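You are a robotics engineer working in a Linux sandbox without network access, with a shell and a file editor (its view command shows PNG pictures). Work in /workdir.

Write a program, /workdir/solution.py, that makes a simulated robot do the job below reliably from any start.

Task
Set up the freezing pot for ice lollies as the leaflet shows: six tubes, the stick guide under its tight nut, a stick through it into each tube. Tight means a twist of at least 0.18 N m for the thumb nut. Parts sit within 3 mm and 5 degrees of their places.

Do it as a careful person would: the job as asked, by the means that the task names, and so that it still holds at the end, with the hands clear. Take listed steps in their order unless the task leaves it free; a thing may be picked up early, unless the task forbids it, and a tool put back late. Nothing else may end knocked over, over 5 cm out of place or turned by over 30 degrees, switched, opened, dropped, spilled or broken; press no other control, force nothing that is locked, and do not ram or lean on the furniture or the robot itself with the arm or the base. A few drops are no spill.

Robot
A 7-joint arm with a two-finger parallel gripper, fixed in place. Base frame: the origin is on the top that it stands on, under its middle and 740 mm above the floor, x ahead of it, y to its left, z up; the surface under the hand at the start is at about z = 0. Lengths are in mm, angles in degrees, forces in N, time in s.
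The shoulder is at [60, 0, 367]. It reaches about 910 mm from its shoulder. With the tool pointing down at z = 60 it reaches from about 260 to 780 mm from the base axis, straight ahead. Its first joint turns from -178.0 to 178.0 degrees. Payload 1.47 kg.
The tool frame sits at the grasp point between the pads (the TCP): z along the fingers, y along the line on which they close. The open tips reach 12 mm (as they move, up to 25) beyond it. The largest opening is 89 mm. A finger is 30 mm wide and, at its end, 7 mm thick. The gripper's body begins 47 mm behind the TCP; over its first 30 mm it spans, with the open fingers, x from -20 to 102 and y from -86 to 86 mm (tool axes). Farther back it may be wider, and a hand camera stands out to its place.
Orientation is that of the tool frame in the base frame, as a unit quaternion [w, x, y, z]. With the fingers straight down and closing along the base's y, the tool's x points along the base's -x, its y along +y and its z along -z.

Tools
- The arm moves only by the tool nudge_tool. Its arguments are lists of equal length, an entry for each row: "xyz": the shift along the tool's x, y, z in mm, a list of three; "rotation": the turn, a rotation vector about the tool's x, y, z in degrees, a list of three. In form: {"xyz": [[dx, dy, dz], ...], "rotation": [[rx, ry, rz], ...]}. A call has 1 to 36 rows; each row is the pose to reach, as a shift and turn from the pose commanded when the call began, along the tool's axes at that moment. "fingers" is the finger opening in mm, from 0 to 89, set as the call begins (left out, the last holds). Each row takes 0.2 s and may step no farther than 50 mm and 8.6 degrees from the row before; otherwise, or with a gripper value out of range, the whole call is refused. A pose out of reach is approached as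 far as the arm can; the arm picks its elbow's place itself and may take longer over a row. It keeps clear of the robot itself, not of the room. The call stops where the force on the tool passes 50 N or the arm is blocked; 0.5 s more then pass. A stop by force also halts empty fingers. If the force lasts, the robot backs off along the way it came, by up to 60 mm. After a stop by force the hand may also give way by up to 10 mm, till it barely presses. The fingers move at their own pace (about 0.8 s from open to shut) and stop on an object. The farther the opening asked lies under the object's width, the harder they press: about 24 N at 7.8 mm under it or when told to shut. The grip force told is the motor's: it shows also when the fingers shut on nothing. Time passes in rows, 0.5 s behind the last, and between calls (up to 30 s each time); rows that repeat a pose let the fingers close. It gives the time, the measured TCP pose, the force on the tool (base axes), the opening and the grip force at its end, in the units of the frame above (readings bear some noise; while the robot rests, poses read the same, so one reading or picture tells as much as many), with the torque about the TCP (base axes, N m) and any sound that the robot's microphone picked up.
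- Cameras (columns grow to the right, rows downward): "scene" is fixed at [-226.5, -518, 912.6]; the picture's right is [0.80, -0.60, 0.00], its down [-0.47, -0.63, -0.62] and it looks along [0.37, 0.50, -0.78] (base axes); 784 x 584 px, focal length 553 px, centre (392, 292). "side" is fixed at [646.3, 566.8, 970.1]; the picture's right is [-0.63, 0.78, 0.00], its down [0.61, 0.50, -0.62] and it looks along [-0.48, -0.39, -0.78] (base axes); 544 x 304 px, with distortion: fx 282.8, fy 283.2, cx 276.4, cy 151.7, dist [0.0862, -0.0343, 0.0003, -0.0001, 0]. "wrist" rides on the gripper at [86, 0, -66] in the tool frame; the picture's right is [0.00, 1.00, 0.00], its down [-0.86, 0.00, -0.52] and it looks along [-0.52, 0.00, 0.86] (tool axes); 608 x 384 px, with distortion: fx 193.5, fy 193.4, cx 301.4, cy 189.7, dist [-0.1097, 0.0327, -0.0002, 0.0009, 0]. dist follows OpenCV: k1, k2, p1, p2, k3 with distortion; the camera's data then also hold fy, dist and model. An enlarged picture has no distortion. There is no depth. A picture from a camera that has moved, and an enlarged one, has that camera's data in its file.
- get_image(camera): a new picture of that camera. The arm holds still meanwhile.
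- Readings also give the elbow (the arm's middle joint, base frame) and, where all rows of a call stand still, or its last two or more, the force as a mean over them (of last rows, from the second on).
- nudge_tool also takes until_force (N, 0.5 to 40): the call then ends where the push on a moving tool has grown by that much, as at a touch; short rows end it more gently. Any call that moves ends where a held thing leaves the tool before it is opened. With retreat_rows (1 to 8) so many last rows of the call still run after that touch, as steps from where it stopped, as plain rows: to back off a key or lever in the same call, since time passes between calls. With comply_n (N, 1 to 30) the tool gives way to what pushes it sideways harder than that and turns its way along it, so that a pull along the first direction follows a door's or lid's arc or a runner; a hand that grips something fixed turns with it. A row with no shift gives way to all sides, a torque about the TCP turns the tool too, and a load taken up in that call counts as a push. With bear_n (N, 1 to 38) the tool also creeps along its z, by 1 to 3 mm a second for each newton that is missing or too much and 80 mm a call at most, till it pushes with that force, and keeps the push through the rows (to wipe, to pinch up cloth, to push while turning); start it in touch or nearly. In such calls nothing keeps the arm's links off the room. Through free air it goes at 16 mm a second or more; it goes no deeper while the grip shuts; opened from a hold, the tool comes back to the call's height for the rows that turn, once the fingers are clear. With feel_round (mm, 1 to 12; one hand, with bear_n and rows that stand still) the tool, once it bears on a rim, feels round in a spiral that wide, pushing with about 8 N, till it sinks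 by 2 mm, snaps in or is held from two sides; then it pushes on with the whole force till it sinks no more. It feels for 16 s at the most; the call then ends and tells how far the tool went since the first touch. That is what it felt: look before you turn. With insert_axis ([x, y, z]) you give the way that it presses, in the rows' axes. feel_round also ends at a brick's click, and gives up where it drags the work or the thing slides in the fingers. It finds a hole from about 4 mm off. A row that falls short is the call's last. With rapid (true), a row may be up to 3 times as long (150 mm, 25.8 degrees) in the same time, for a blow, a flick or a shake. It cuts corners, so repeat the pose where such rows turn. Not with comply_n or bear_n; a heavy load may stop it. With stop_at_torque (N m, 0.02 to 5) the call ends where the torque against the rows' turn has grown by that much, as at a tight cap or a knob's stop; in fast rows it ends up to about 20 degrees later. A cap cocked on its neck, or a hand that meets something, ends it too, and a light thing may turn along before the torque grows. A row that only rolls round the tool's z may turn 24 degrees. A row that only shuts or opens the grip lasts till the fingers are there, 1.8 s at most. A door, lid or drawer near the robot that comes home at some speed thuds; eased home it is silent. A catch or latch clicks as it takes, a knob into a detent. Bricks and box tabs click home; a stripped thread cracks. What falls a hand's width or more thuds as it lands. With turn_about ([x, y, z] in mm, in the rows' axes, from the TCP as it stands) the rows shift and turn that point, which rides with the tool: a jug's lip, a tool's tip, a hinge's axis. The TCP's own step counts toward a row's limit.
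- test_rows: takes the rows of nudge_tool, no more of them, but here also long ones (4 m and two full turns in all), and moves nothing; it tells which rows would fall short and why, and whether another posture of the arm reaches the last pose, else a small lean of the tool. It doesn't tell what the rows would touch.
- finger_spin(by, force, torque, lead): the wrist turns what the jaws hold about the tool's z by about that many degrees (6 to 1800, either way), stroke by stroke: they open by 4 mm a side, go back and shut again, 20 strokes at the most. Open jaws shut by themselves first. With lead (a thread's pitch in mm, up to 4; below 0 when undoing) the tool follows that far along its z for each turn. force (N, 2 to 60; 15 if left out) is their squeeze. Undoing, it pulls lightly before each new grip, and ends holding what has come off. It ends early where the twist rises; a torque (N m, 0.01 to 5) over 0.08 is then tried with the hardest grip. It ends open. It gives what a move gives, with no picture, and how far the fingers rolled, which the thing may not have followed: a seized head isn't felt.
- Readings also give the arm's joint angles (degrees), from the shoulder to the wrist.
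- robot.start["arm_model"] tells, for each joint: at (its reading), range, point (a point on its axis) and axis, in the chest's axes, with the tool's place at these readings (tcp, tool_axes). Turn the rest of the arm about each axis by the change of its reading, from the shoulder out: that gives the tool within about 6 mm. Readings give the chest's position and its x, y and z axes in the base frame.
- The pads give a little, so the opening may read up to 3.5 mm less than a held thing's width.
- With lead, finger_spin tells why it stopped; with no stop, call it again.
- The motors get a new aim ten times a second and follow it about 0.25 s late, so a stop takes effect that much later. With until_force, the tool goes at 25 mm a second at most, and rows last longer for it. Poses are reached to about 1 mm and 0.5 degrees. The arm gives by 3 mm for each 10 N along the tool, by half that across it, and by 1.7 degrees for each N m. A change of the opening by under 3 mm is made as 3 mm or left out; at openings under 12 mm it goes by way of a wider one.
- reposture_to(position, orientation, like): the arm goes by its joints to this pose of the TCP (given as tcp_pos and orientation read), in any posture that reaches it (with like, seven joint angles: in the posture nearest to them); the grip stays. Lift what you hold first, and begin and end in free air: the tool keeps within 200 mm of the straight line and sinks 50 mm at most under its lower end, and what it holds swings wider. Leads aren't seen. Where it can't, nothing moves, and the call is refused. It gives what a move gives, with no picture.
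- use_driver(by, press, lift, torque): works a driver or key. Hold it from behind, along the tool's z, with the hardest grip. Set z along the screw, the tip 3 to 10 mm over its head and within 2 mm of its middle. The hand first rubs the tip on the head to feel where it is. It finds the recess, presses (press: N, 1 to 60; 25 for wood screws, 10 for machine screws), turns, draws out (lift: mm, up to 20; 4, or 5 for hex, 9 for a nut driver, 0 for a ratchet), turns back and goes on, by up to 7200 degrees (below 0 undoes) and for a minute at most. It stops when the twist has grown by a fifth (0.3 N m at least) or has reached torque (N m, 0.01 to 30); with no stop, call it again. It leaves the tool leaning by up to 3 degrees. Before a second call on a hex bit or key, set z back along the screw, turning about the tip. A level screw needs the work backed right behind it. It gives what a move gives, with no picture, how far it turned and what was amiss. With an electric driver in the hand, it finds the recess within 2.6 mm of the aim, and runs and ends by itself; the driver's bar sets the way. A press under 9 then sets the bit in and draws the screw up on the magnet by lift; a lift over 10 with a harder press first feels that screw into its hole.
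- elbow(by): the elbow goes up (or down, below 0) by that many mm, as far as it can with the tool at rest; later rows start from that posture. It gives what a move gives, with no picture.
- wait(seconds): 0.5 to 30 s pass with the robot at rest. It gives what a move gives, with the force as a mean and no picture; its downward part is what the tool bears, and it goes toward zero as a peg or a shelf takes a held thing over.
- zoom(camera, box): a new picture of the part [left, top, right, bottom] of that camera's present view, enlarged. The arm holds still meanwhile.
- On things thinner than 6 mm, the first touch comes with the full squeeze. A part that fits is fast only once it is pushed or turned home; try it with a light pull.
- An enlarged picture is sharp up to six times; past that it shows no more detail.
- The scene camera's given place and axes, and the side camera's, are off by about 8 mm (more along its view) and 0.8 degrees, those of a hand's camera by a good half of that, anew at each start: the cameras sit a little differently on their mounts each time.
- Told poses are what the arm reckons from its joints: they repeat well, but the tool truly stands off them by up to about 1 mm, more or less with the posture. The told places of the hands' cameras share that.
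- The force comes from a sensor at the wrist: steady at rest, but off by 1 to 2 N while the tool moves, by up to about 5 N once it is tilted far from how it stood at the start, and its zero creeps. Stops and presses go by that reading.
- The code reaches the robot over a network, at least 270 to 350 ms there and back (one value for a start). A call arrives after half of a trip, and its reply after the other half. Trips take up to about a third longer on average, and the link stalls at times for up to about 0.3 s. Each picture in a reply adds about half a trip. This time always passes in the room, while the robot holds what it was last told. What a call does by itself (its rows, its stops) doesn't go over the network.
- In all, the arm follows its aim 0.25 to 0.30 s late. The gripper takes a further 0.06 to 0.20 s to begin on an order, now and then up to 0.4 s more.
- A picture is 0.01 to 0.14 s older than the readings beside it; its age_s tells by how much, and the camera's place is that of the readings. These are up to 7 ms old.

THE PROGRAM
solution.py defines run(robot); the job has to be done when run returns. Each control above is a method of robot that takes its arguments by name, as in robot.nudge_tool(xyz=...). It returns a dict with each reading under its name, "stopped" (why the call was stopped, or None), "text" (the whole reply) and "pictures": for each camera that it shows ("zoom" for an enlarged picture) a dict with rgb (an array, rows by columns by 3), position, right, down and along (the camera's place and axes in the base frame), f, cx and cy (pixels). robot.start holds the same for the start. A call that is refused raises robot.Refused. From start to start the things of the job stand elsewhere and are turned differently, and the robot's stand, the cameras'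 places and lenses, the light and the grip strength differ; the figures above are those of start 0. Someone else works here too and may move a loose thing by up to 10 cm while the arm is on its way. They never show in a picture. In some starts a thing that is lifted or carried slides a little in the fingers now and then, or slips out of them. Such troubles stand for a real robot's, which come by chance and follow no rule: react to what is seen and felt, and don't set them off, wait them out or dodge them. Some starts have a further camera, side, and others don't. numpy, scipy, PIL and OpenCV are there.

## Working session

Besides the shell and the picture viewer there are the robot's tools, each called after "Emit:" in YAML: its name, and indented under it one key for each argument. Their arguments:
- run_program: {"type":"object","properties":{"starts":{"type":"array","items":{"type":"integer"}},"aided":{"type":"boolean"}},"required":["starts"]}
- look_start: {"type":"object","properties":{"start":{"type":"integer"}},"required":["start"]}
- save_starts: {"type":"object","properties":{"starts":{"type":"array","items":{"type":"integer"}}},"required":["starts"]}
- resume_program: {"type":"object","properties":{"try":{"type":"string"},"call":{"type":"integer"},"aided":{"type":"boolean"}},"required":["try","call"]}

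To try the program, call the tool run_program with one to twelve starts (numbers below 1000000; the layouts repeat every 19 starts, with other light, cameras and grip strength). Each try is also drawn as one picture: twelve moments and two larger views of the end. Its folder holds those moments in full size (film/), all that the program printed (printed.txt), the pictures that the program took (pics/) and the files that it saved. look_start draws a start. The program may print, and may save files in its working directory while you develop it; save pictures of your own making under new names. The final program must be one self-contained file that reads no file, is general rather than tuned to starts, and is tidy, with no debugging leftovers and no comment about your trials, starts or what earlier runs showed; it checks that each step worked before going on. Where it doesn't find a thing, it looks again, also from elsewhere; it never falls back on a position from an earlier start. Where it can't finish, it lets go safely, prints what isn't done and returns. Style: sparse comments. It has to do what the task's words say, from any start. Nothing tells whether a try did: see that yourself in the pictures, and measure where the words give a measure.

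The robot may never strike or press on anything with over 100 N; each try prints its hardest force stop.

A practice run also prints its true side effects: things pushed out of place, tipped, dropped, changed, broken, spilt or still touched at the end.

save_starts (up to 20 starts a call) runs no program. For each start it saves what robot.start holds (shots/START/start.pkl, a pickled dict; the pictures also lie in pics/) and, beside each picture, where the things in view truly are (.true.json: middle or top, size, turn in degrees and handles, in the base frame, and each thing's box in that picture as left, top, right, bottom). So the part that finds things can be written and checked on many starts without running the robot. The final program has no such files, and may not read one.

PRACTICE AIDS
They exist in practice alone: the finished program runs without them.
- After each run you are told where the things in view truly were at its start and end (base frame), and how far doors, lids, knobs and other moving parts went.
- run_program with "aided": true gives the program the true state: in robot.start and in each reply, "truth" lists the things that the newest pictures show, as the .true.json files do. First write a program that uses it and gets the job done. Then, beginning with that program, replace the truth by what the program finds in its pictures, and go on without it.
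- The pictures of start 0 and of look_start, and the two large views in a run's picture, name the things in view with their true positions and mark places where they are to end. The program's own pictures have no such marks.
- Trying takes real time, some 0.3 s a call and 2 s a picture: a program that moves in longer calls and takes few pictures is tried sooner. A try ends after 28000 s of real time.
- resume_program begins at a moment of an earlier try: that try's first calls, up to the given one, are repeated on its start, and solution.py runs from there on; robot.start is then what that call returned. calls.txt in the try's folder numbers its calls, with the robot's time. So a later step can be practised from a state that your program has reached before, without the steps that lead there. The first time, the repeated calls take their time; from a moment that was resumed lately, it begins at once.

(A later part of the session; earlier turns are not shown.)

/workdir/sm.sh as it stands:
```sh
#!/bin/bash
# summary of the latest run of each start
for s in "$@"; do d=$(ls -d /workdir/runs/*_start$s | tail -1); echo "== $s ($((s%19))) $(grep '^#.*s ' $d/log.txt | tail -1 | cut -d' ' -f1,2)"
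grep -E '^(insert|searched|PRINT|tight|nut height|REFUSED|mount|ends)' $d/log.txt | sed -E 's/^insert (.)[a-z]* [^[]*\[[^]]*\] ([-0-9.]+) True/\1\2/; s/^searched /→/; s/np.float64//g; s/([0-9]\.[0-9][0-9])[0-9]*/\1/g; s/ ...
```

```bash
cd /workdir && ./sm.sh 90 100 77 79 80 82
```

```text
== 90 (14) #732 1348s
cal [1. 1. 1. 1. 1.] [0.1 0.12];t-0.1;t0.0;!! a tube is not in its hole;t-0.1;t-0.2;t0.1;!! a tube is not in its hole;t0.9;g2.3;n6.6;→-0.2;tight [0.3];nut height -1.35;REFUSED [-25.36 -44.83 -0.87 169.28 -0.6 55.35 -49.89];REFUSED [-15.12 -55.35 -1.07 165.22 -0.5 70.23 -0.14];!! a move did not arrive (out of reach);REFUSED [-25.1 -45.19 -0.67 169.64 -0.73 55.42 -49.57];REFUSED [-13.19 -53.71 -0.73 163.93 -0.27 69.72 2.03];s-0.2;s-0.1;REFUSED [-16.23 -52.62 -1. 162.97 -0.33 69.65 -1.24];s0.0;s-0.4;s0.2;!! no stick was found that the hand can get at;REFUSED [-25.3 -49.79 -0.6 175.42 -0.01 47.64 -50.22];!! no stick was found that the hand can get at;REFUSED [-31.37 -46.09 -0.85 162.36 -0.65 57.68 -36.72];!! a move did not arrive (out of reach);REFUSED [-44.27 -43.61 0. 150.88 3.78 66.96 -32.32];REFUSED [-31.42 -46.09 -0.85 162.31 -0.6 57.73 -36.77];!! a move did not arrive (out of reach);REFUSED [-44.43 -43.39 0. 150.73 3.75 67.01 -32.58];REFUSED [-31.32 -45.99 -1. 162.26 -0.45 57.83 -36.92];!! a move did not arrive (out of reach);REFUSED [-44.21 -43.58 0. 150.86 3.76 67. -32.35];REFUSED [-31.52 -45.94 -0.8 162.16 -0.45 57.83 -36.77];!! a move did not arrive (out of reach);PRINT Not done: put a stick in (1x);
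== 100 (5) #734 1322s
cal [1. 1. 1. 1. 1.] [0.37 0.47];REFUSED [-25.58 -44.37 0. 169.63 -0. 54.75 -31.72];t-0.2;!! a move did not arrive (stopped in row 7: the held thing left the tool; the commanded pose is now the measur;t-0.5;t0.2;t-1.1;t-0.1;ends {(-136.53): np.float32(2.25), (43.46): np.float32(4.74)};t0.5;!! the held thing left the tool; the commanded pose is now the measured one;REFUSED [-41.57 -43.9 -0.85 161.51 -0.6 56.39 0.68];g7.8;!! the fingers missed the nut;n5.1;→-0.1;tight [0.33];nut height -1.65;REFUSED [ -9.25 -54.6 0. 167.68 -0. 66.92 24.84];REFUSED [-25.8 -48.26 0. 164.96 0. 63.29 8.28];s0.4;REFUSED [-13.72 -55.85 0. 168.17 0. 67.68 0.35];s-0.1;REFUSED [-47.87 -44.1 -1. 162.32 -0.65 61.73 13.62];REFUSED [ -9.24 -54.51 0. 167.65 -0. 66.86 24.83];REFUSED [-23.98 -33.11 0. 156.63 0. 56.47 10.08];s-1.0;REFUSED [-48.52 -53.1 33.6 166.67 28. 60.88 -3.55];REFUSED [-13.71 -55.87 0. 168.18 0. 67.69 0.35];s0.3;REFUSED [-13.73 -55.9 0. 168.19 -0. 67.71 0.35];!! a move did not arrive (out of reach);REFUSED [-42.1 -43.66 -0.85 161.44 -0.5 56.22 0.48];!! the fingers missed the fallen stick;REFUSED [-42. -43.51 -0.9 161.24 -0.55 56.37 0.68];s1.4;s-0.6;PRINT Done.;
== 77 (1) #460 883s
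!! the pot was not seen from enough sides;cal [1. 1. 1. 1. 1.] [0.06 0.14];t-0.2;t-1.1;t-0.3;t-0.1;!! a tube is not in its hole;t0.0;t-0.5;g1.0;n5.5;→-0.3;tight [0.29];nut height -0.95;s-0.1;s0.2;s-0.2;s-0.1;s0.9;s0.1;PRINT Done.;
== 79 (3) #707 1340s
cal [1. 1. 1. 1. 1.] [0.22 0.3 ];t3.3;!! a move did not arrive (stopped in row 5: the held thing left the tool; the commanded pose is now the measur;t0.2;t-0.3;!! the held thing left the tool; the commanded pose is now the measured one;t-0.5;!! a tube is not in its hole;ends {(-6.67): np.float32(4.26), (173.32): np.float32(2.87)};!! a move did not arrive (stopped in row 7: the held thing left the tool; the commanded pose is now the measur;!! a move did not arrive (stopped in row 6: the held thing left the tool; the commanded pose is now the measur;ends {(-7.10): np.float32(4.34), (172.89): np.float32(2.89)};t0.6;ends {(47.96): np.float32(4.62), (227.96): np.float32(2.64)};t0.3;g0.9;n3.6;→-0.9;tight [0.35];nut height -1.45;s-0.2;s12.2;→11.0;s-0.1;s-0.6;s0.1;s-0.5;PRINT Done.;
== 80 (4) #508 933s
cal [1. 1. 1. 0.99 1. ] [0.09 0.07];t-0.5;t-0.3;t-0.3;t-0.1;t-0.1;t-0.3;g1.4;n3.6;→-1.5;tight [0.32];nut height -1.55;REFUSED [-42.7 -42.77 0. 162.26 -0. 60.55 -2.71];REFUSED [ -4.49 -40.71 2.2 161.09 1.8 59.57 -2.82];!! a move did not arrive (out of reach);s-0.2;s-0.2;s-0.4;s-0.5;s-0.1;!! no stick was found that the hand can get at;!! no stick was found that the hand can get at;REFUSED [-41.78 -45.92 0. 150.53 -0. 75.54 -1.54];!! a move did not arrive (out of reach);REFUSED [-41.71 -45.43 0. 150.28 -0. 75.3 -1.47];!! a move did not arrive (out of reach);REFUSED [-41.44 -44.95 0. 150.03 -0. 75.07 -1.2 ];!! a move did not arrive (out of reach);REFUSED [-41.28 -44.98 0. 150.05 -0. 75.08 -1.04];!! a move did not arrive (out of reach);PRINT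 Not done: put a stick in (1x);
== 82 (6) #415 824s
cal [1. 1. 1. 1. 1.] [0.22 0.13];t-0.1;t-0.4;t-1.0;t1.1;t-0.3;t-1.7;g0.5;n0.9;tight [0.3];nut height -1.25;s-0.1;s0.7;s-0.1;s0.7;s0.1;s0.0;PRINT Done.;
```

```bash
cd /workdir && ls && wc -l src/*.py && cat src/a_geo.py src/d_arm.py
```

```text
__pycache__
base.py
build.sh
cal.pkl
cal.py
cal2.pkl
col.py
collect1.py
ed.py
exp1.py
geo.py
geo2.py
kin.py
lg.sh
lib.py
mock.py
mont.py
pics
runs
shots
show.py
sil.py
sm.sh
solution.py
src
start0
summ.py
t1.py
t10.py
t11.py
t12.py
t13.py
t14.py
t15.py
t16.py
t17.py
t18.py
t2.py
t3.py
t4.py
t5.py
t6.py
t7.py
t8.py
t9.py
vis.py
   74 src/a_geo.py
  189 src/b_view.py
  168 src/c_fit.py
  216 src/d_arm.py
   76 src/d_plan.py
  239 src/e_job.py
  379 src/f_steps.py
   41 src/z_debug.py
 1382 total
"""Sets up the freezing pot: six tubes, the stick guide, its nut and six sticks.

Lengths are in mm and angles in degrees. A pose is [x, y, z, yaw, tilt, roll]; at zero the tool
points down with its camera toward +x, and a positive tilt raises the camera.
"""
from collections import Counter
from dataclasses import dataclass
from itertools import product

import cv2
import numpy as np
from scipy import ndimage
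from scipy.optimize import least_squares
from scipy.spatial.transform import Rotation

AXIS = np.array([60., 0.])
SHOULDER_Z, UPPER_ARM, FOREARM, WRIST_OFFSET, HAND_LENGTH = 367, 297.7, 351.2, 76, 247
FOLD, TIGHT_FOLD = 180.3, 186  # past the first, the arm makes up by swinging its elbow aside
FLIP = np.diag([1., -1., -1.])
UP = np.array([0., 0., 1.])

RING, POT_RADIUS, HOLE_RADIUS, POT_TOP, STUD_TOP = 56, 90, 14.7, 58, 112
HEIGHT = dict(tube=76, guide=12, nut=14, stick=120)
SEAT = dict(tube=8, guide=85.5, nut=105, stick=12)
PITCH, NUT_GRIP_Z = 1.25, 127
TIGHT, TIGHT_ENOUGH = .27, .22  # N m
SLOTS = list(product((-22, 22), (-45, 0, 45)))
SURVEY_Z = 350
WORKSPACE = (420, 0), (560, 860)
LEAFLET_LEAN = np.tan(np.radians(30))


class Trouble(Exception):
    """A step did not go as planned."""


def unit(angle):
    a = np.radians(angle)
    return np.stack([np.cos(a), np.sin(a)], -1)


def wrap(angle, period=360):
    return (angle + period / 2) % period - period / 2


def bearing(v):
    return np.degrees(np.arctan2(v[1], v[0]))


def polar(p):
    d = np.asarray(p)[:2] - AXIS
    return bearing(d), np.hypot(*d)


def ramp(x, low, high):
    return np.clip((x - low) / (high - low), 0, 1)


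def pose(xy, z, yaw, tilt=0):
    return np.array([xy[0], xy[1], z, yaw, tilt, 0], float)


def moved(q, shift):
    return np.r_[q[:3] + shift, q[3:]]


def frame(q):
    return Rotation.from_euler('ZYX', [q[3], -q[4], q[5]], degrees=True).as_matrix() @ FLIP


def local(points, xy, yaw):
    """Table coordinates along and across a thing that stands at xy, turned by yaw."""
    d = np.asarray(points)[..., :2] - xy
    return d @ unit(yaw), d @ unit(yaw + 90)


@dataclass(eq=False)
class Thing:
    kind: str
    xy: np.ndarray
    yaw: float = 0.

    def point(self, x, y):
        return self.xy + x * unit(self.yaw) + y * unit(self.yaw + 90)


@dataclass
class Hold:
    """A part in the fingers: its foot in the tool frame, the tilt that sets it level, its turn and width."""
    kind: str
    foot: np.ndarray
    tilt: float
    turn: float = 0.
    width: float = 0.

    def tool_pose(self, xy, z, yaw):
        q = pose(xy, z, yaw, self.tilt)
        return moved(q, -frame(q) @ self.foot)


# Solids are upright rounded boxes: x, y, half length, half width, corner radius, top.
SOLIDS = {
    'tube': [(0, 0, 0, 0, 14, 76)],
    'fallen tube': [(0, 0, 38, 14, 0, 28)],
    'nut': [(0, 0, 0, 0, 17, 14)],
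    'guide': [(0, 0, 0, 0, 66, 12)],
    'stick': [(0, 0, 0, 0, 4, 128)],
    'fallen stick': [(0, 0, 60, 3, 0, 6)],
    'tube block': [(0, 0, 85, 56, 0, 32)],
    'stick block': [(0, 0, 40, 65, 0, 38)],
    'pot': [(0, 0, 0, 0, POT_RADIUS, POT_TOP), (0, 0, 0, 0, 15, 86), (0, 0, 0, 0, 11, 98), (0, 0, 0, 0, 4, STUD_TOP)],
    'leaflet': [(0, (z * LEAFLET_LEAN - z / 7) / 2, 210, 97 - (z * LEAFLET_LEAN + z / 7) / 2, 8, z + 18) for z in range(0, 260, 18)],
    'stand': [(-25, 45, 165, 182, 0, 100), (60, 0, 0, 0, 55, 250)]}

LOADS = {
    'tube': [(0, 0, z, 15) for z in (14, 30, 46, 62)],
    'fallen tube': [(x, 0, 14, 14) for x in (-26, 0, 26)],
    'nut': [(*10 * d, 8, 8) for d in SIXFOLD],
    'guide': [(*r * d, 8, 8) for d in SIXFOLD for r in (20, 40, 60)],
    'stick': [(0, 0, z, 5) for z in range(5, 120, 10)],
    'fallen stick': [(x, 0, 3, 4) for x in range(-55, 60, 10)]}


def solids(thing, shapes=None):
    return [(*thing.point(x, y), thing.yaw, *rest) for x, y, *rest in shapes or SOLIDS[thing.kind]]


def clearance(spheres, boxes):
    d = spheres[:, None, :2] - boxes[:, :2]
    along, across = (abs((d * unit(boxes[:, 2] + turn)).sum(-1)) - boxes[:, 3 + i] for i, turn in enumerate((0, 90)))
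    aside = np.hypot(along.clip(0), across.clip(0)) - boxes[:, 5]
    return (np.hypot(aside.clip(0), (spheres[:, None, 2] - boxes[:, 6]).clip(0)) - spheres[:, None, 3]).min()


def fingertips(width):
    """How far the fingertips stand beyond the TCP at this opening."""
    return np.sqrt(55 ** 2 - (width / 2 - 9) ** 2) - 29.1


def hand_spheres(width):
    """The fingers and the rest of the hand as spheres (x, y, z, radius) in the tool frame."""
    tip, half = fingertips(width), width / 2
    knuckle = 44 + .38 * width
    finger = [(x, half + 3.5, tip - back, 4) for x in (-12.5, 0, 12.5) for back in (4, 14, 25, 37)]
    finger += [(x, half + 8, tip - back, 7) for x in (-3, 3) for back in (14, 26, 38)]
    finger += [(0, half + 9 + f * (knuckle - half - 9), tip - 45 - 30 * f, 12 + 5 * f) for f in (0, .33, .66, 1)]
    body = [(0, y, z, r) for y in (-30, 0, 30) for z, r in ((-72, 27), (-100, 34), (-135, 42))]
    body += [(-42, 0, z, 22) for z in (-96, -114)] + [(62, 0, -110, 17), (95, 0, -85, 27), (0, 0, -180, 45), (0, 0, -235, 55)]
    return np.array(finger + [(x, -y, z, r) for x, y, z, r in finger], float), np.array(body, float)


def chain(joints):
    """The tool's place and axes, the elbow and the wrist for these joint angles."""
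    offsets = [(0, 0, 0), (0, 0, 0), (0, 0, 293), (52.5, 0, 0), (-77.5, 0, 342.5), (0, 0, 0), (-76, 0, 97)]
    turns = Rotation.from_rotvec(np.eye(3)[[2, 1, 2, 1, 2, 1, 2]] * np.array(joints)[:, None], degrees=True).as_matrix()
    points, axes = [np.r_[AXIS, SHOULDER_Z]], np.eye(3)
    for offset, turn in zip(offsets, turns):
        points.append(points[-1] + axes @ offset)
        axes = axes @ turn
    return points[-1] + 150 * axes[:, 2], axes * [-1, -1, 1], points[4], points[5]


def posture(q, fold=FOLD):
    """Joint angles that reach a pose with the elbow upright and folded no further than this, or None."""
    axes = frame(q)
    z = axes[:, 2]
    flange = q[:3] - HAND_LENGTH * z - np.r_[AXIS, SHOULDER_Z]
    outward = np.r_[unit(bearing(flange)), 0]
    link = np.cross(z, np.cross(UP, outward))
    for _ in range(8):
        link /= np.linalg.norm(link)
        wrist = flange - WRIST_OFFSET * link
        span = np.linalg.norm(wrist)
        if not 90 < span < 660:
            return None
        span = min(span, 648)
        lift = np.arccos((UPPER_ARM ** 2 + span ** 2 - FOREARM ** 2) / (2 * UPPER_ARM * span))
        bend = np.arccos((UPPER_ARM ** 2 + FOREARM ** 2 - span ** 2) / (2 * UPPER_ARM * FOREARM))
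        shoulder = np.degrees(np.arctan2(np.hypot(*wrist[:2]), wrist[2]) - lift) - 10.16
        elbow = 202.91 - np.degrees(bend)
        forearm = Rotation.from_euler('ZY', [bearing(wrist), shoulder + elbow], degrees=True).as_matrix()
        aside = forearm[:, 2] - (forearm[:, 2] @ z) * z
        if np.linalg.norm(aside) > .02:
            link = aside * np.sign(aside @ link)
    link /= np.linalg.norm(link)
    last = np.array([-link, np.cross(link, z), z]).T
    between = forearm.T @ last
    joints = np.array([bearing(wrist), shoulder, 0, elbow, bearing([between[1, 1], -between[0, 1]]),
                       bearing([between[2, 2], -between[2, 0]]), bearing(last.T @ -axes[:, 0])])
    within = np.linalg.norm(wrist) < 644 and abs(shoulder) < 112 and elbow < fold and abs(joints[4]) < 130
    if within and -90 < joints[5] < 170 and abs(joints[6]) < 160 and np.linalg.norm(chain(joints)[0] - q[:3]) < 4:
        return joints
    return None


def room(joints, width, boxes, hold=None):
    """The least gaps to the solids: of the fingers with what they hold, and of the rest of the arm."""
    tcp, axes, elbow, wrist = chain(joints)
    fingers, body = hand_spheres(width)
    if hold:
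        load = np.array(LOADS[hold.kind], float)
        load[:, :3] = hold.foot + load[:, :3] @ frame(pose((0, 0), 0, -hold.turn, hold.tilt))
        fingers = np.vstack([fingers, load])
    for spheres in fingers, body:
        spheres[:, :3] = tcp + spheres[:, :3] @ axes.T
    body = np.vstack([body, [(*wrist + f * (elbow - wrist), 55) for f in np.linspace(0, 1, 7)]])
    return clearance(fingers, boxes), min(clearance(body, boxes), (body[:, 2] - body[:, 3]).min())


class Arm:
    """Moves the tool; aim is the pose last commanded, at the one last measured."""

    def __init__(self, robot):
        self.robot = robot
        self.read(robot.start)
        self.aim = self.at

    def read(self, reply):
        self.reply = reply
        self.joints, self.width = np.array(reply['joint angles']), reply['opening']
        self.at = self.pose_of(reply['tcp_pos'], Rotation.from_quat(np.roll(reply['orientation'], -1)).as_matrix())
        return reply['stopped']

    @staticmethod
    def pose_of(position, axes):
        return np.r_[position, Rotation.from_matrix(axes @ FLIP).as_euler('ZYX', degrees=True) * [1, -1, 1]]

    def rows(self, poses, **options):
        """Goes through the poses; tells why it stopped, if it did."""
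        for i in range(0, len(poses), 36):
            part, axes = poses[i:i + 36], frame(self.aim)
            stopped = self.read(self.robot.nudge_tool(
                xyz=[((q[:3] - self.aim[:3]) @ axes).tolist() for q in part],
                rotation=[Rotation.from_matrix(axes.T @ frame(q)).as_rotvec(degrees=True).tolist() for q in part],
                **options))
            short = any(key.startswith('out of reach') for key in self.reply)
            self.aim = self.at if stopped or short else part[-1]
            if stopped:
                return stopped
        return None

    def line(self, q, step):
        change = np.r_[q[:3] - self.aim[:3], wrap(q[3:] - self.aim[3:])]
        count = int(max(np.linalg.norm(change[:3]) / step, np.linalg.norm(change[3:]) / 7)) + 1
        return [self.aim + change * (i + 1) / count for i in range(count)]

    def move(self, q, step=40, **options):
        """A straight move that has to arrive."""
        stopped = self.rows(self.line(q, step), **options)
        if stopped or np.linalg.norm(self.at[:3] - q[:3]) > 5:
            raise Trouble(f'a move did not arrive ({stopped or "out of reach"})')

    def corrected(self, q):
        """The pose to command so as to be measured at q, given the present tracking error."""
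        return q + np.r_[self.aim[:3] - self.at[:3], wrap(self.aim[3:] - self.at[3:])].clip(-2, 2)

    def feel(self, q, force=4, step=4):
        """A straight move that ends at a touch; tells whether it did."""
        stopped = self.rows(self.line(q, step), until_force=force)
        if stopped and 'as much as was asked' not in stopped:
            raise Trouble(stopped)
        return bool(stopped)

    def search(self):
        """Feels round for the hole that what is held has just missed, and pushes it in."""
        self.rows([self.aim] * 2, bear_n=5, feel_round=3)
        self.aim = self.at

    def grip(self, width):
        self.rows([self.aim], fingers=width)

    def swing(self, joints):
        """Goes to a posture along the straight way between the joint angles."""
        start = self.joints
        legs = int(np.abs((joints - start) / [45, 50, 90, 70, 120, 70, 400]).max()) + 1
        for leg in range(legs):
            way = [start + (joints - start) * (leg + f) / legs for f in (.25, .5, .75, 1)]
            position, axes = chain(way[-1])[:2]
            try:
                stopped = self.read(self.robot.reposture_to(
                    position=position.tolist(), orientation=np.roll(Rotation.from_matrix(axes).as_quat(), 1).tolist(),
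                    like=way[-1].tolist()))
            except self.robot.Refused:
                log('REFUSED', way[-1])
                for between in way:
                    self.move(self.pose_of(*chain(between)[:2]))
                continue
            self.aim = self.at if stopped else self.pose_of(position, axes)
            if stopped:
                raise Trouble(stopped)
```

```bash
cd /workdir && cat src/d_plan.py src/e_job.py
```

```text
# For each grip: the opening to come with, the width held, how deep the pads reach below the point taken.
GRIPS = {'tube': (44, 25.7, 20), 'fallen tube': (48, 25.7, 10.5), 'nut': (50, 32.3, 12), 'guide': (89, 76.8, 10.3),
         'eye': (36, 18.7, 10), 'stick': (20, 5.9, 26), 'fallen stick': (28, 5.9, 2.2)}
TILTS = (0, 10, -10, 20, -20, 30, -30, 45)
HOVER = 100


@dataclass
class Grasp:
    pose: np.ndarray
    hold: Hold
    grip: str


def grasp_at(thing, grip, point, yaw, tilt):
    """The grasp that has this point of a thing in the middle of the pads' part that meets it."""
    _, width, depth = GRIPS[grip]
    sine, cosine = abs(np.sin(np.radians(tilt))), np.cos(np.radians(tilt))
    span = min(32, depth / max(sine, 1e-6))
    inside = [(span / 2 - 16) * np.sign(tilt), 0, fingertips(width) - (depth - span * sine / 2) / cosine]
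    q = pose(point, point[2], yaw, tilt)
    q = moved(q, -frame(q) @ inside)
    foot = np.r_[thing.xy, 8 if thing.kind == 'stick' else 0]
    return Grasp(q, Hold(thing.kind, (foot - q[:3]) @ frame(q), tilt, thing.yaw - yaw, width), grip)


def skewed_grasp(thing, along, skew, turn, tilt):
    """A grasp of a lying part, which swings into line with the pads as they close."""
    point, heading = thing.point(along, 0), thing.yaw + skew
    aligned = Thing(thing.kind, point - along * unit(heading), heading)
    return grasp_at(aligned, thing.kind, np.r_[point, GRIPS[thing.kind][1] / 2], heading + turn, tilt)


def grasps(thing):
    """Groups of grasps, the plainest first."""
    for tilt in TILTS:
        if thing.kind == 'guide':
            yaws = thing.yaw + np.arange(6) * 60
            if tilt == 0:
                yield [grasp_at(thing, 'guide', np.r_[thing.xy, 12], yaw, 0) for yaw in yaws]
            yield [grasp_at(thing, 'eye', np.r_[thing.xy + RING * unit(yaw), 12], yaw + turn, tilt)
                   for yaw in yaws for turn in (0, 180)]
        elif thing.kind.startswith('fallen'):
            for alongs, skews in ((0,), (0,)), ((0, -18, 18), (0, -10, 10, -20, 20)):
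                yield [skewed_grasp(thing, *choice, tilt) for choice in product(alongs, skews, (0, 180))]
        else:
            point = np.r_[thing.xy, HEIGHT[thing.kind] + 8 * (thing.kind == 'stick')]
            yield [grasp_at(thing, thing.kind, point, yaw, tilt) for yaw in range(0, 360, 10)]


def raising_grasps(thing):
    """Grasps near the forward end of a lying part, from which tilting the hand stands it up."""
    kind, width = thing.kind.split()[1], GRIPS[thing.kind][1]
    point = np.r_[thing.point(HEIGHT[kind] / 2 - 17, 0), width / 2]
    foot = np.r_[thing.point(-HEIGHT[kind] / 2, 0), point[2]]
    for turn, tilt, upright in (180, 50, -40), (0, -25, 65):
        q = grasp_at(thing, thing.kind, point, thing.yaw + turn, tilt).pose
        yield [Grasp(q, Hold(kind, (foot - q[:3]) @ frame(q), upright, 0, width), thing.kind)]


def merit(q, width, boxes, rise=HOVER, fold=FOLD):
    """How well the hand can go straight down to a pose: None if it cannot, else more is better."""
    joints, above = posture(q, fold), posture(moved(q, rise * UP), fold)
    if joints is None or above is None or np.abs(joints - above).max() > 70:
        return None
    fingers, body = room(joints, width, boxes)
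    if fingers < 2 or body < 5:
        return None
    return min(fingers, 12) + min(body, 36) / 3 - (abs(joints[4]) + abs(joints[6])) / 60 - ramp(above[3], 170, 179)


def ranked(options, rate):
    rated = [(rate(option), option) for option in options]
    return [option for score, option in sorted(rated, key=lambda r: -(r[0] or 0)) if score is not None]


class Worker:
    """Looks at the table and moves about over it without touching anything."""

    def __init__(self, robot):
        self.robot, self.arm, self.camera = robot, Arm(robot), Camera()
        picture, axes = robot.start['pictures']['wrist'], frame(self.arm.at)
        self.lens = ((picture['position'] - self.arm.at[:3]) @ axes,
                     np.array([picture[key] for key in ('right', 'down', 'along')]) @ axes)
        self.things, self.pot, self.hold, self.table, self.calibrated = [], None, None, None, False
        self.tubes, self.sticks, self.guide_on, self.nut_on, self.tight = set(), set(), False, False, False
        self.pot_yaw, self.in_block, self.phantoms, self.tried = 0, 6, [], []

    def boxes(self, without=None):
        boxes = solids(Thing('stand', np.zeros(2)))
        for thing in self.things:
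            if thing is not without:
                boxes += solids(thing)
        if self.pot:
            boxes += solids(self.pot, SOLIDS['pot'] + [(*RING * SIXFOLD[k], 0, 0, 14, 84) for k in self.tubes]
                            + [(*RING * SIXFOLD[k], 0, 0, 4, 132) for k in self.sticks]
                            + [(0, 0, 0, 0, 66, 98)] * self.guide_on + [(0, 0, 0, 0, 17, 112)] * self.nut_on)
        return np.array(boxes, float)

    def travel(self, q, lowest=None):
        """Goes to a pose in free air by the lowest way that is clear."""
        arm, goal, boxes = self.arm, posture(q, TIGHT_FOLD), np.vstack([self.boxes(), (0, 0, 0, 0, 0, 2000, 30)])
        if goal is None:
            raise Trouble('a pose is out of reach')

        def gap(joints):
            return min(room(joints, arm.width, boxes, self.hold))

        def raised(q, z):
            azimuth, radius = polar(q)
            for r, tilt in (radius, q[4]), (np.clip(radius, 300, 600), q[4]), (np.clip(radius, 300, 600), 0):
                joints = posture(pose(AXIS + r * unit(azimuth), max(z, q[2]), q[3], tilt))
                if joints is not None:
                    return joints
            return posture(pose(AXIS + 450 * unit(azimuth), max(z, q[2]), azimuth))

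        if lowest is None:
            near = np.linalg.norm(q[:2] - arm.at[:2]) < 150
            lowest = min(q[2], arm.at[2]) if near else 150 + (self.hold.foot[2] if self.hold else 25)
        need, best, widest = min(20, gap(arm.joints) - 1, gap(goal) - 1), None, 2
        for z in np.arange(lowest, 480, 30):
            route = [arm.joints] + [raised(p, z) for p in (arm.at, q) if p[2] < z - 15] + [goal]
            least = min(gap(a + (b - a) * f) for a, b in zip(route, route[1:]) for f in np.linspace(0, 1, 16))
            if least > widest + .5 or least > need:
                best, widest = route, least
            if least > need:
                break
        if not best:
            raise Trouble('there is no clear way')
        for joints in best[1:]:
            arm.swing(joints)

    def picture(self):
        return View(self.robot.get_image(camera='wrist')['pictures']['wrist'], self.camera, self.arm.width > 85)

    def zoom(self, points):
        """An enlarged picture that takes in these points."""
        axes = frame(self.arm.at)
        lens = View({**self.robot.start['pictures']['wrist'], 'position': self.arm.at[:3] + axes @ self.lens[0],
                     **dict(zip(('right', 'down', 'along'), self.lens[1] @ axes.T))}, self.camera)
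        pixels, size = lens.project(points), np.array(lens.rgb.shape[1::-1])
        low, high = (pixels.min(0) - 6).clip(0, size - 40), (pixels.max(0) + 6).clip(40, size)
        box = [int(v) for v in (*low, *np.maximum(high, low + 30))]
        return View(self.robot.zoom(camera='wrist', box=box)['pictures']['zoom'], self.camera)

    def zoom_on(self, xy, radius, *heights):
        return self.zoom(np.vstack([circle(np.r_[xy, z], radius)[0] for z in heights]))

    def all_of(self, *kinds):
        return [thing for thing in self.things if thing.kind in kinds]

    def overview(self, turn):
        """Wide pictures of the whole table, taken from above everything on it."""
        self.arm.grip(89)
        azimuths = (np.array([-72, -24, 24, 72]) + turn) * (1 if polar(self.arm.at)[0] < 0 else -1)
        views = []
        for radius, tilt, order in (470, 42, 1), (350, 12, -1):
            for azimuth in azimuths[::order]:
                self.travel(pose(AXIS + radius * unit(azimuth), SURVEY_Z, azimuth, tilt), SURVEY_Z)
                views.append(self.picture())
        return views

    def note(self, kind, views, count=1):
        """Adds up to so many things of a kind to those known; tells how many were not found."""
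        for _, xy, yaw in match(kind, views, *WORKSPACE, boxes=self.boxes()) if count else ():
            on_table = kind == 'leaflet' or cv2.pointPolygonTest(self.table, tuple(xy), True) > 12
            phantom = any(kind == other.kind and np.linalg.norm(xy - other.xy) < 10 for other in self.phantoms)
            if count and on_table and not phantom and clearance(np.array([[*xy, 0, 0]]), self.boxes()) > 4:
                self.things.append(Thing(kind, xy, yaw))
                count -= 1
        return count

    def find_pot(self, views, centre, half, step=None):
        """Takes the pot's rough place from the views; tells whether it was seen."""
        boxes = [box for leaflet in self.all_of('leaflet') for box in solids(leaflet)]
        kinds = ['pot'] + ['filled pot', 'covered pot'] * self.calibrated
        found = [(*hit, kind) for kind in kinds for hit in match(kind, views, centre, half, step, boxes)]
        if found:
            _, xy, yaw, kind = max(found, key=lambda hit: hit[0])
            self.pot_yaw += wrap(yaw - self.pot_yaw, 60)
            self.pot, self.guide_on = Thing('pot', xy, self.pot_yaw), kind == 'covered pot'
        return bool(found)

    def survey(self):
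        """Finds everything on the table, looking again from elsewhere while something is missing."""
        for turn in 0, 22:
            views = self.overview(turn)
            learn_colours(self.camera, views)
            self.table, self.things, self.pot = table_outline(views), [], None
            if self.note('leaflet', views) and not turn or not self.find_pot(views, *WORKSPACE):
                continue
            if not self.calibrated:
                self.calibrate()
            for leaflet in self.things:
                for _, leaflet.xy, leaflet.yaw in match('leaflet', views, leaflet.xy, 25, 5):
                    break
            self.look_at_pot()
            self.note('tube block', views)
            missing = self.note('stick block', views)
            missing += self.note('guide', views, not self.guide_on) + self.note('nut', views, not self.nut_on)
            missing += self.note('fallen tube', views, self.note('tube', views, 6 - len(self.tubes)))
            missing += self.note('fallen stick', views, max(0, 6 - len(self.sticks) - self.in_block))
            for block in self.all_of('stick block'):
                self.things += [Thing('stick', block.point(*slot)) for slot in SLOTS]
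            if not missing:
                return
            self.phantoms = []
        if not self.pot:
            raise Trouble('the pot was not found')

    def calibrate(self):
        """Finds how the camera really sits on the hand from several views of the empty pot."""
        views, sightings, azimuth = [], [], polar(self.pot.xy)[0]
        for turn, z, back in (-110, 310, 100), (-70, 190, 50), (0, 310, 40), (70, 190, 90), (110, 310, 30):
            xy = self.pot.xy - back * unit(azimuth + turn)
            for q in pose(xy, z, azimuth + turn), pose(xy, 310, azimuth + turn):
                joints = posture(q)
                if joints is not None and min(room(joints, 89, self.boxes())) > 20:
                    self.travel(q)
                    view = self.zoom_on(self.pot.xy, POT_RADIUS + 20, POT_TOP)
                    for _, *rough in match('pot', [view], self.pot.xy, 24, 2)[:1]:
                        views.append(view)
                        sightings.append(fit_standing(view, pot_outline, *rough)[:2])
                    break
        if len(views) < 3:
            raise Trouble('the pot was not seen from enough sides')
        self.pot.xy, self.pot.yaw, self.calibrated = fit_mount(self.camera, views, sightings)
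        if not self.calibrated:
            self.camera.mount = np.zeros(6)
            raise Trouble('the views of the pot do not agree')

    def pot_views(self, yaws):
        """Poses with the camera over the pot and what is held above it."""
        hold = self.hold or Hold('', np.zeros(3), 0)
        for part, yaw in product((1, .5, 0), yaws):
            q = hold.tool_pose(self.pot.xy, max(150, 220 - hold.foot[2]), yaw)
            eye = q[:3] + frame(q) @ self.lens[0]
            ahead = (eye[2] - 70) * np.tan(np.radians(8 - min(0, hold.tilt)))
            q[:2] += part * (self.pot.xy + ahead * unit(yaw) - eye[:2])
            joints = posture(q)
            if joints is not None and min(room(joints, self.arm.width, self.boxes(), self.hold)) > 8:
                yield q

    def look_at_pot(self, yaw=None):
        """Measures where the pot stands and what is in it, from elsewhere if one view is not enough."""
        for attempt in range(4):
            yaws = [yaw] * (yaw is not None) + [polar(self.pot.xy)[0] + turn for turn in (0, 60, -60, 120, -120)]
            q = next(self.pot_views(np.roll(yaws, -max(0, attempt - 1))), None)
            if q is None:
                break
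            self.travel(q)
            view = self.zoom_on(self.pot.xy, POT_RADIUS + 18, POT_TOP, 84)
            if self.find_pot([view], self.pot.xy, 12, 2) and (self.read_guide if self.guide_on else self.read_holes)(view):
                return
            self.find_pot([self.picture()], self.pot.xy, 130)
        raise Trouble('the pot cannot be made out')

    def holes(self):
        return self.pot.xy + RING * unit(self.pot.yaw + np.arange(6) * 60)

    def read_guide(self, view):
        pot = self.pot
        pot.xy, pot.yaw, met = fit_standing(view, guide_outline, pot.xy, pot.yaw, SEAT['guide'])
        brass = share(view, 'brass', circle(np.r_[pot.xy, 114], 11)[0])
        hub = share(view, 'red', circle(np.r_[pot.xy, 97.5], 14.5)[0])
        canes = [share(view, 'cane', np.array([[*xy, z] for z in range(104, 122)])) for xy in self.holes()]
        log('covered', pot, round(met, 2), round(brass, 2), round(hub, 2), np.round(canes, 2))
        if met > .5:
            self.nut_on = brass > .4 or (self.nut_on and hub < .6)
            self.sticks = {k for k in range(6) if canes[k] > .5}
        return met > .5

    def read_holes(self, view):
        pot, filled, empty = self.pot, set(), set()
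        pot.xy, pot.yaw, _ = fit_standing(view, lambda eye: pot_outline(eye, ()), pot.xy, pot.yaw)
        for k, xy in enumerate(self.holes()):
            blue = share(view, 'blue', np.vstack([circle(np.r_[xy, POT_TOP], r)[0] for r in (4, 7, 10, 12)]))
            if blue > .2 and fit_standing(view, hole_outline, xy, 0)[2] > .8:
                empty.add(k)
            elif blue < .2 and fit_standing(view, tube_outline, xy, 0, SEAT['tube'])[2] > .8:
                filled.add(k)
        pot.xy, pot.yaw, met = fit_standing(view, lambda eye: pot_outline(eye, empty, filled), pot.xy, pot.yaw)
        log('pot', pot, round(met, 2), filled, empty)
        if met > .5:
            self.tubes = (self.tubes | filled) - empty
        return met > .5

    def look_at(self, thing):
        """Measures a loose thing from close by."""
        seen = self.all_of('stick block')[0] if thing.kind == 'stick' else thing
        outline, radius, height = CLOSE_LOOKS[seen.kind]
        view = self.zoom_on(seen.xy, radius + 22, 0, height)
        found = match(seen.kind, [view], seen.xy, 16, 1 if radius < 70 else 2)
        if not found:
            self.phantoms.append(seen)
            raise Trouble(f'the {seen.kind} is no longer there')
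        score, xy, yaw = found[0]
        xy, yaw, met = fit_standing(view, outline, xy, yaw) if outline else fit_lying(view, seen.kind, xy, yaw)
        log('close', seen, '->', xy, round(yaw, 1), round(score, 2), round(met, 2))
        if met < .4:
            raise Trouble(f'the {seen.kind} cannot be made out')
        period = TEMPLATES[seen.kind][1]
        seen.xy, seen.yaw = xy, seen.yaw + (wrap(yaw - seen.yaw, period) if period else 0)
        if thing.kind == 'stick':
            self.read_block(view, seen)

    def read_block(self, view, block):
        for stick in self.all_of('stick'):
            stick.xy = min((block.point(*slot) for slot in SLOTS), key=lambda xy: np.linalg.norm(xy - stick.xy))
            dark = share(view, 'dark', circle(np.r_[stick.xy, 38], 1.2)[0])
            if dark > .9:
                self.things.remove(stick)
        self.in_block = len(self.all_of('stick'))
```

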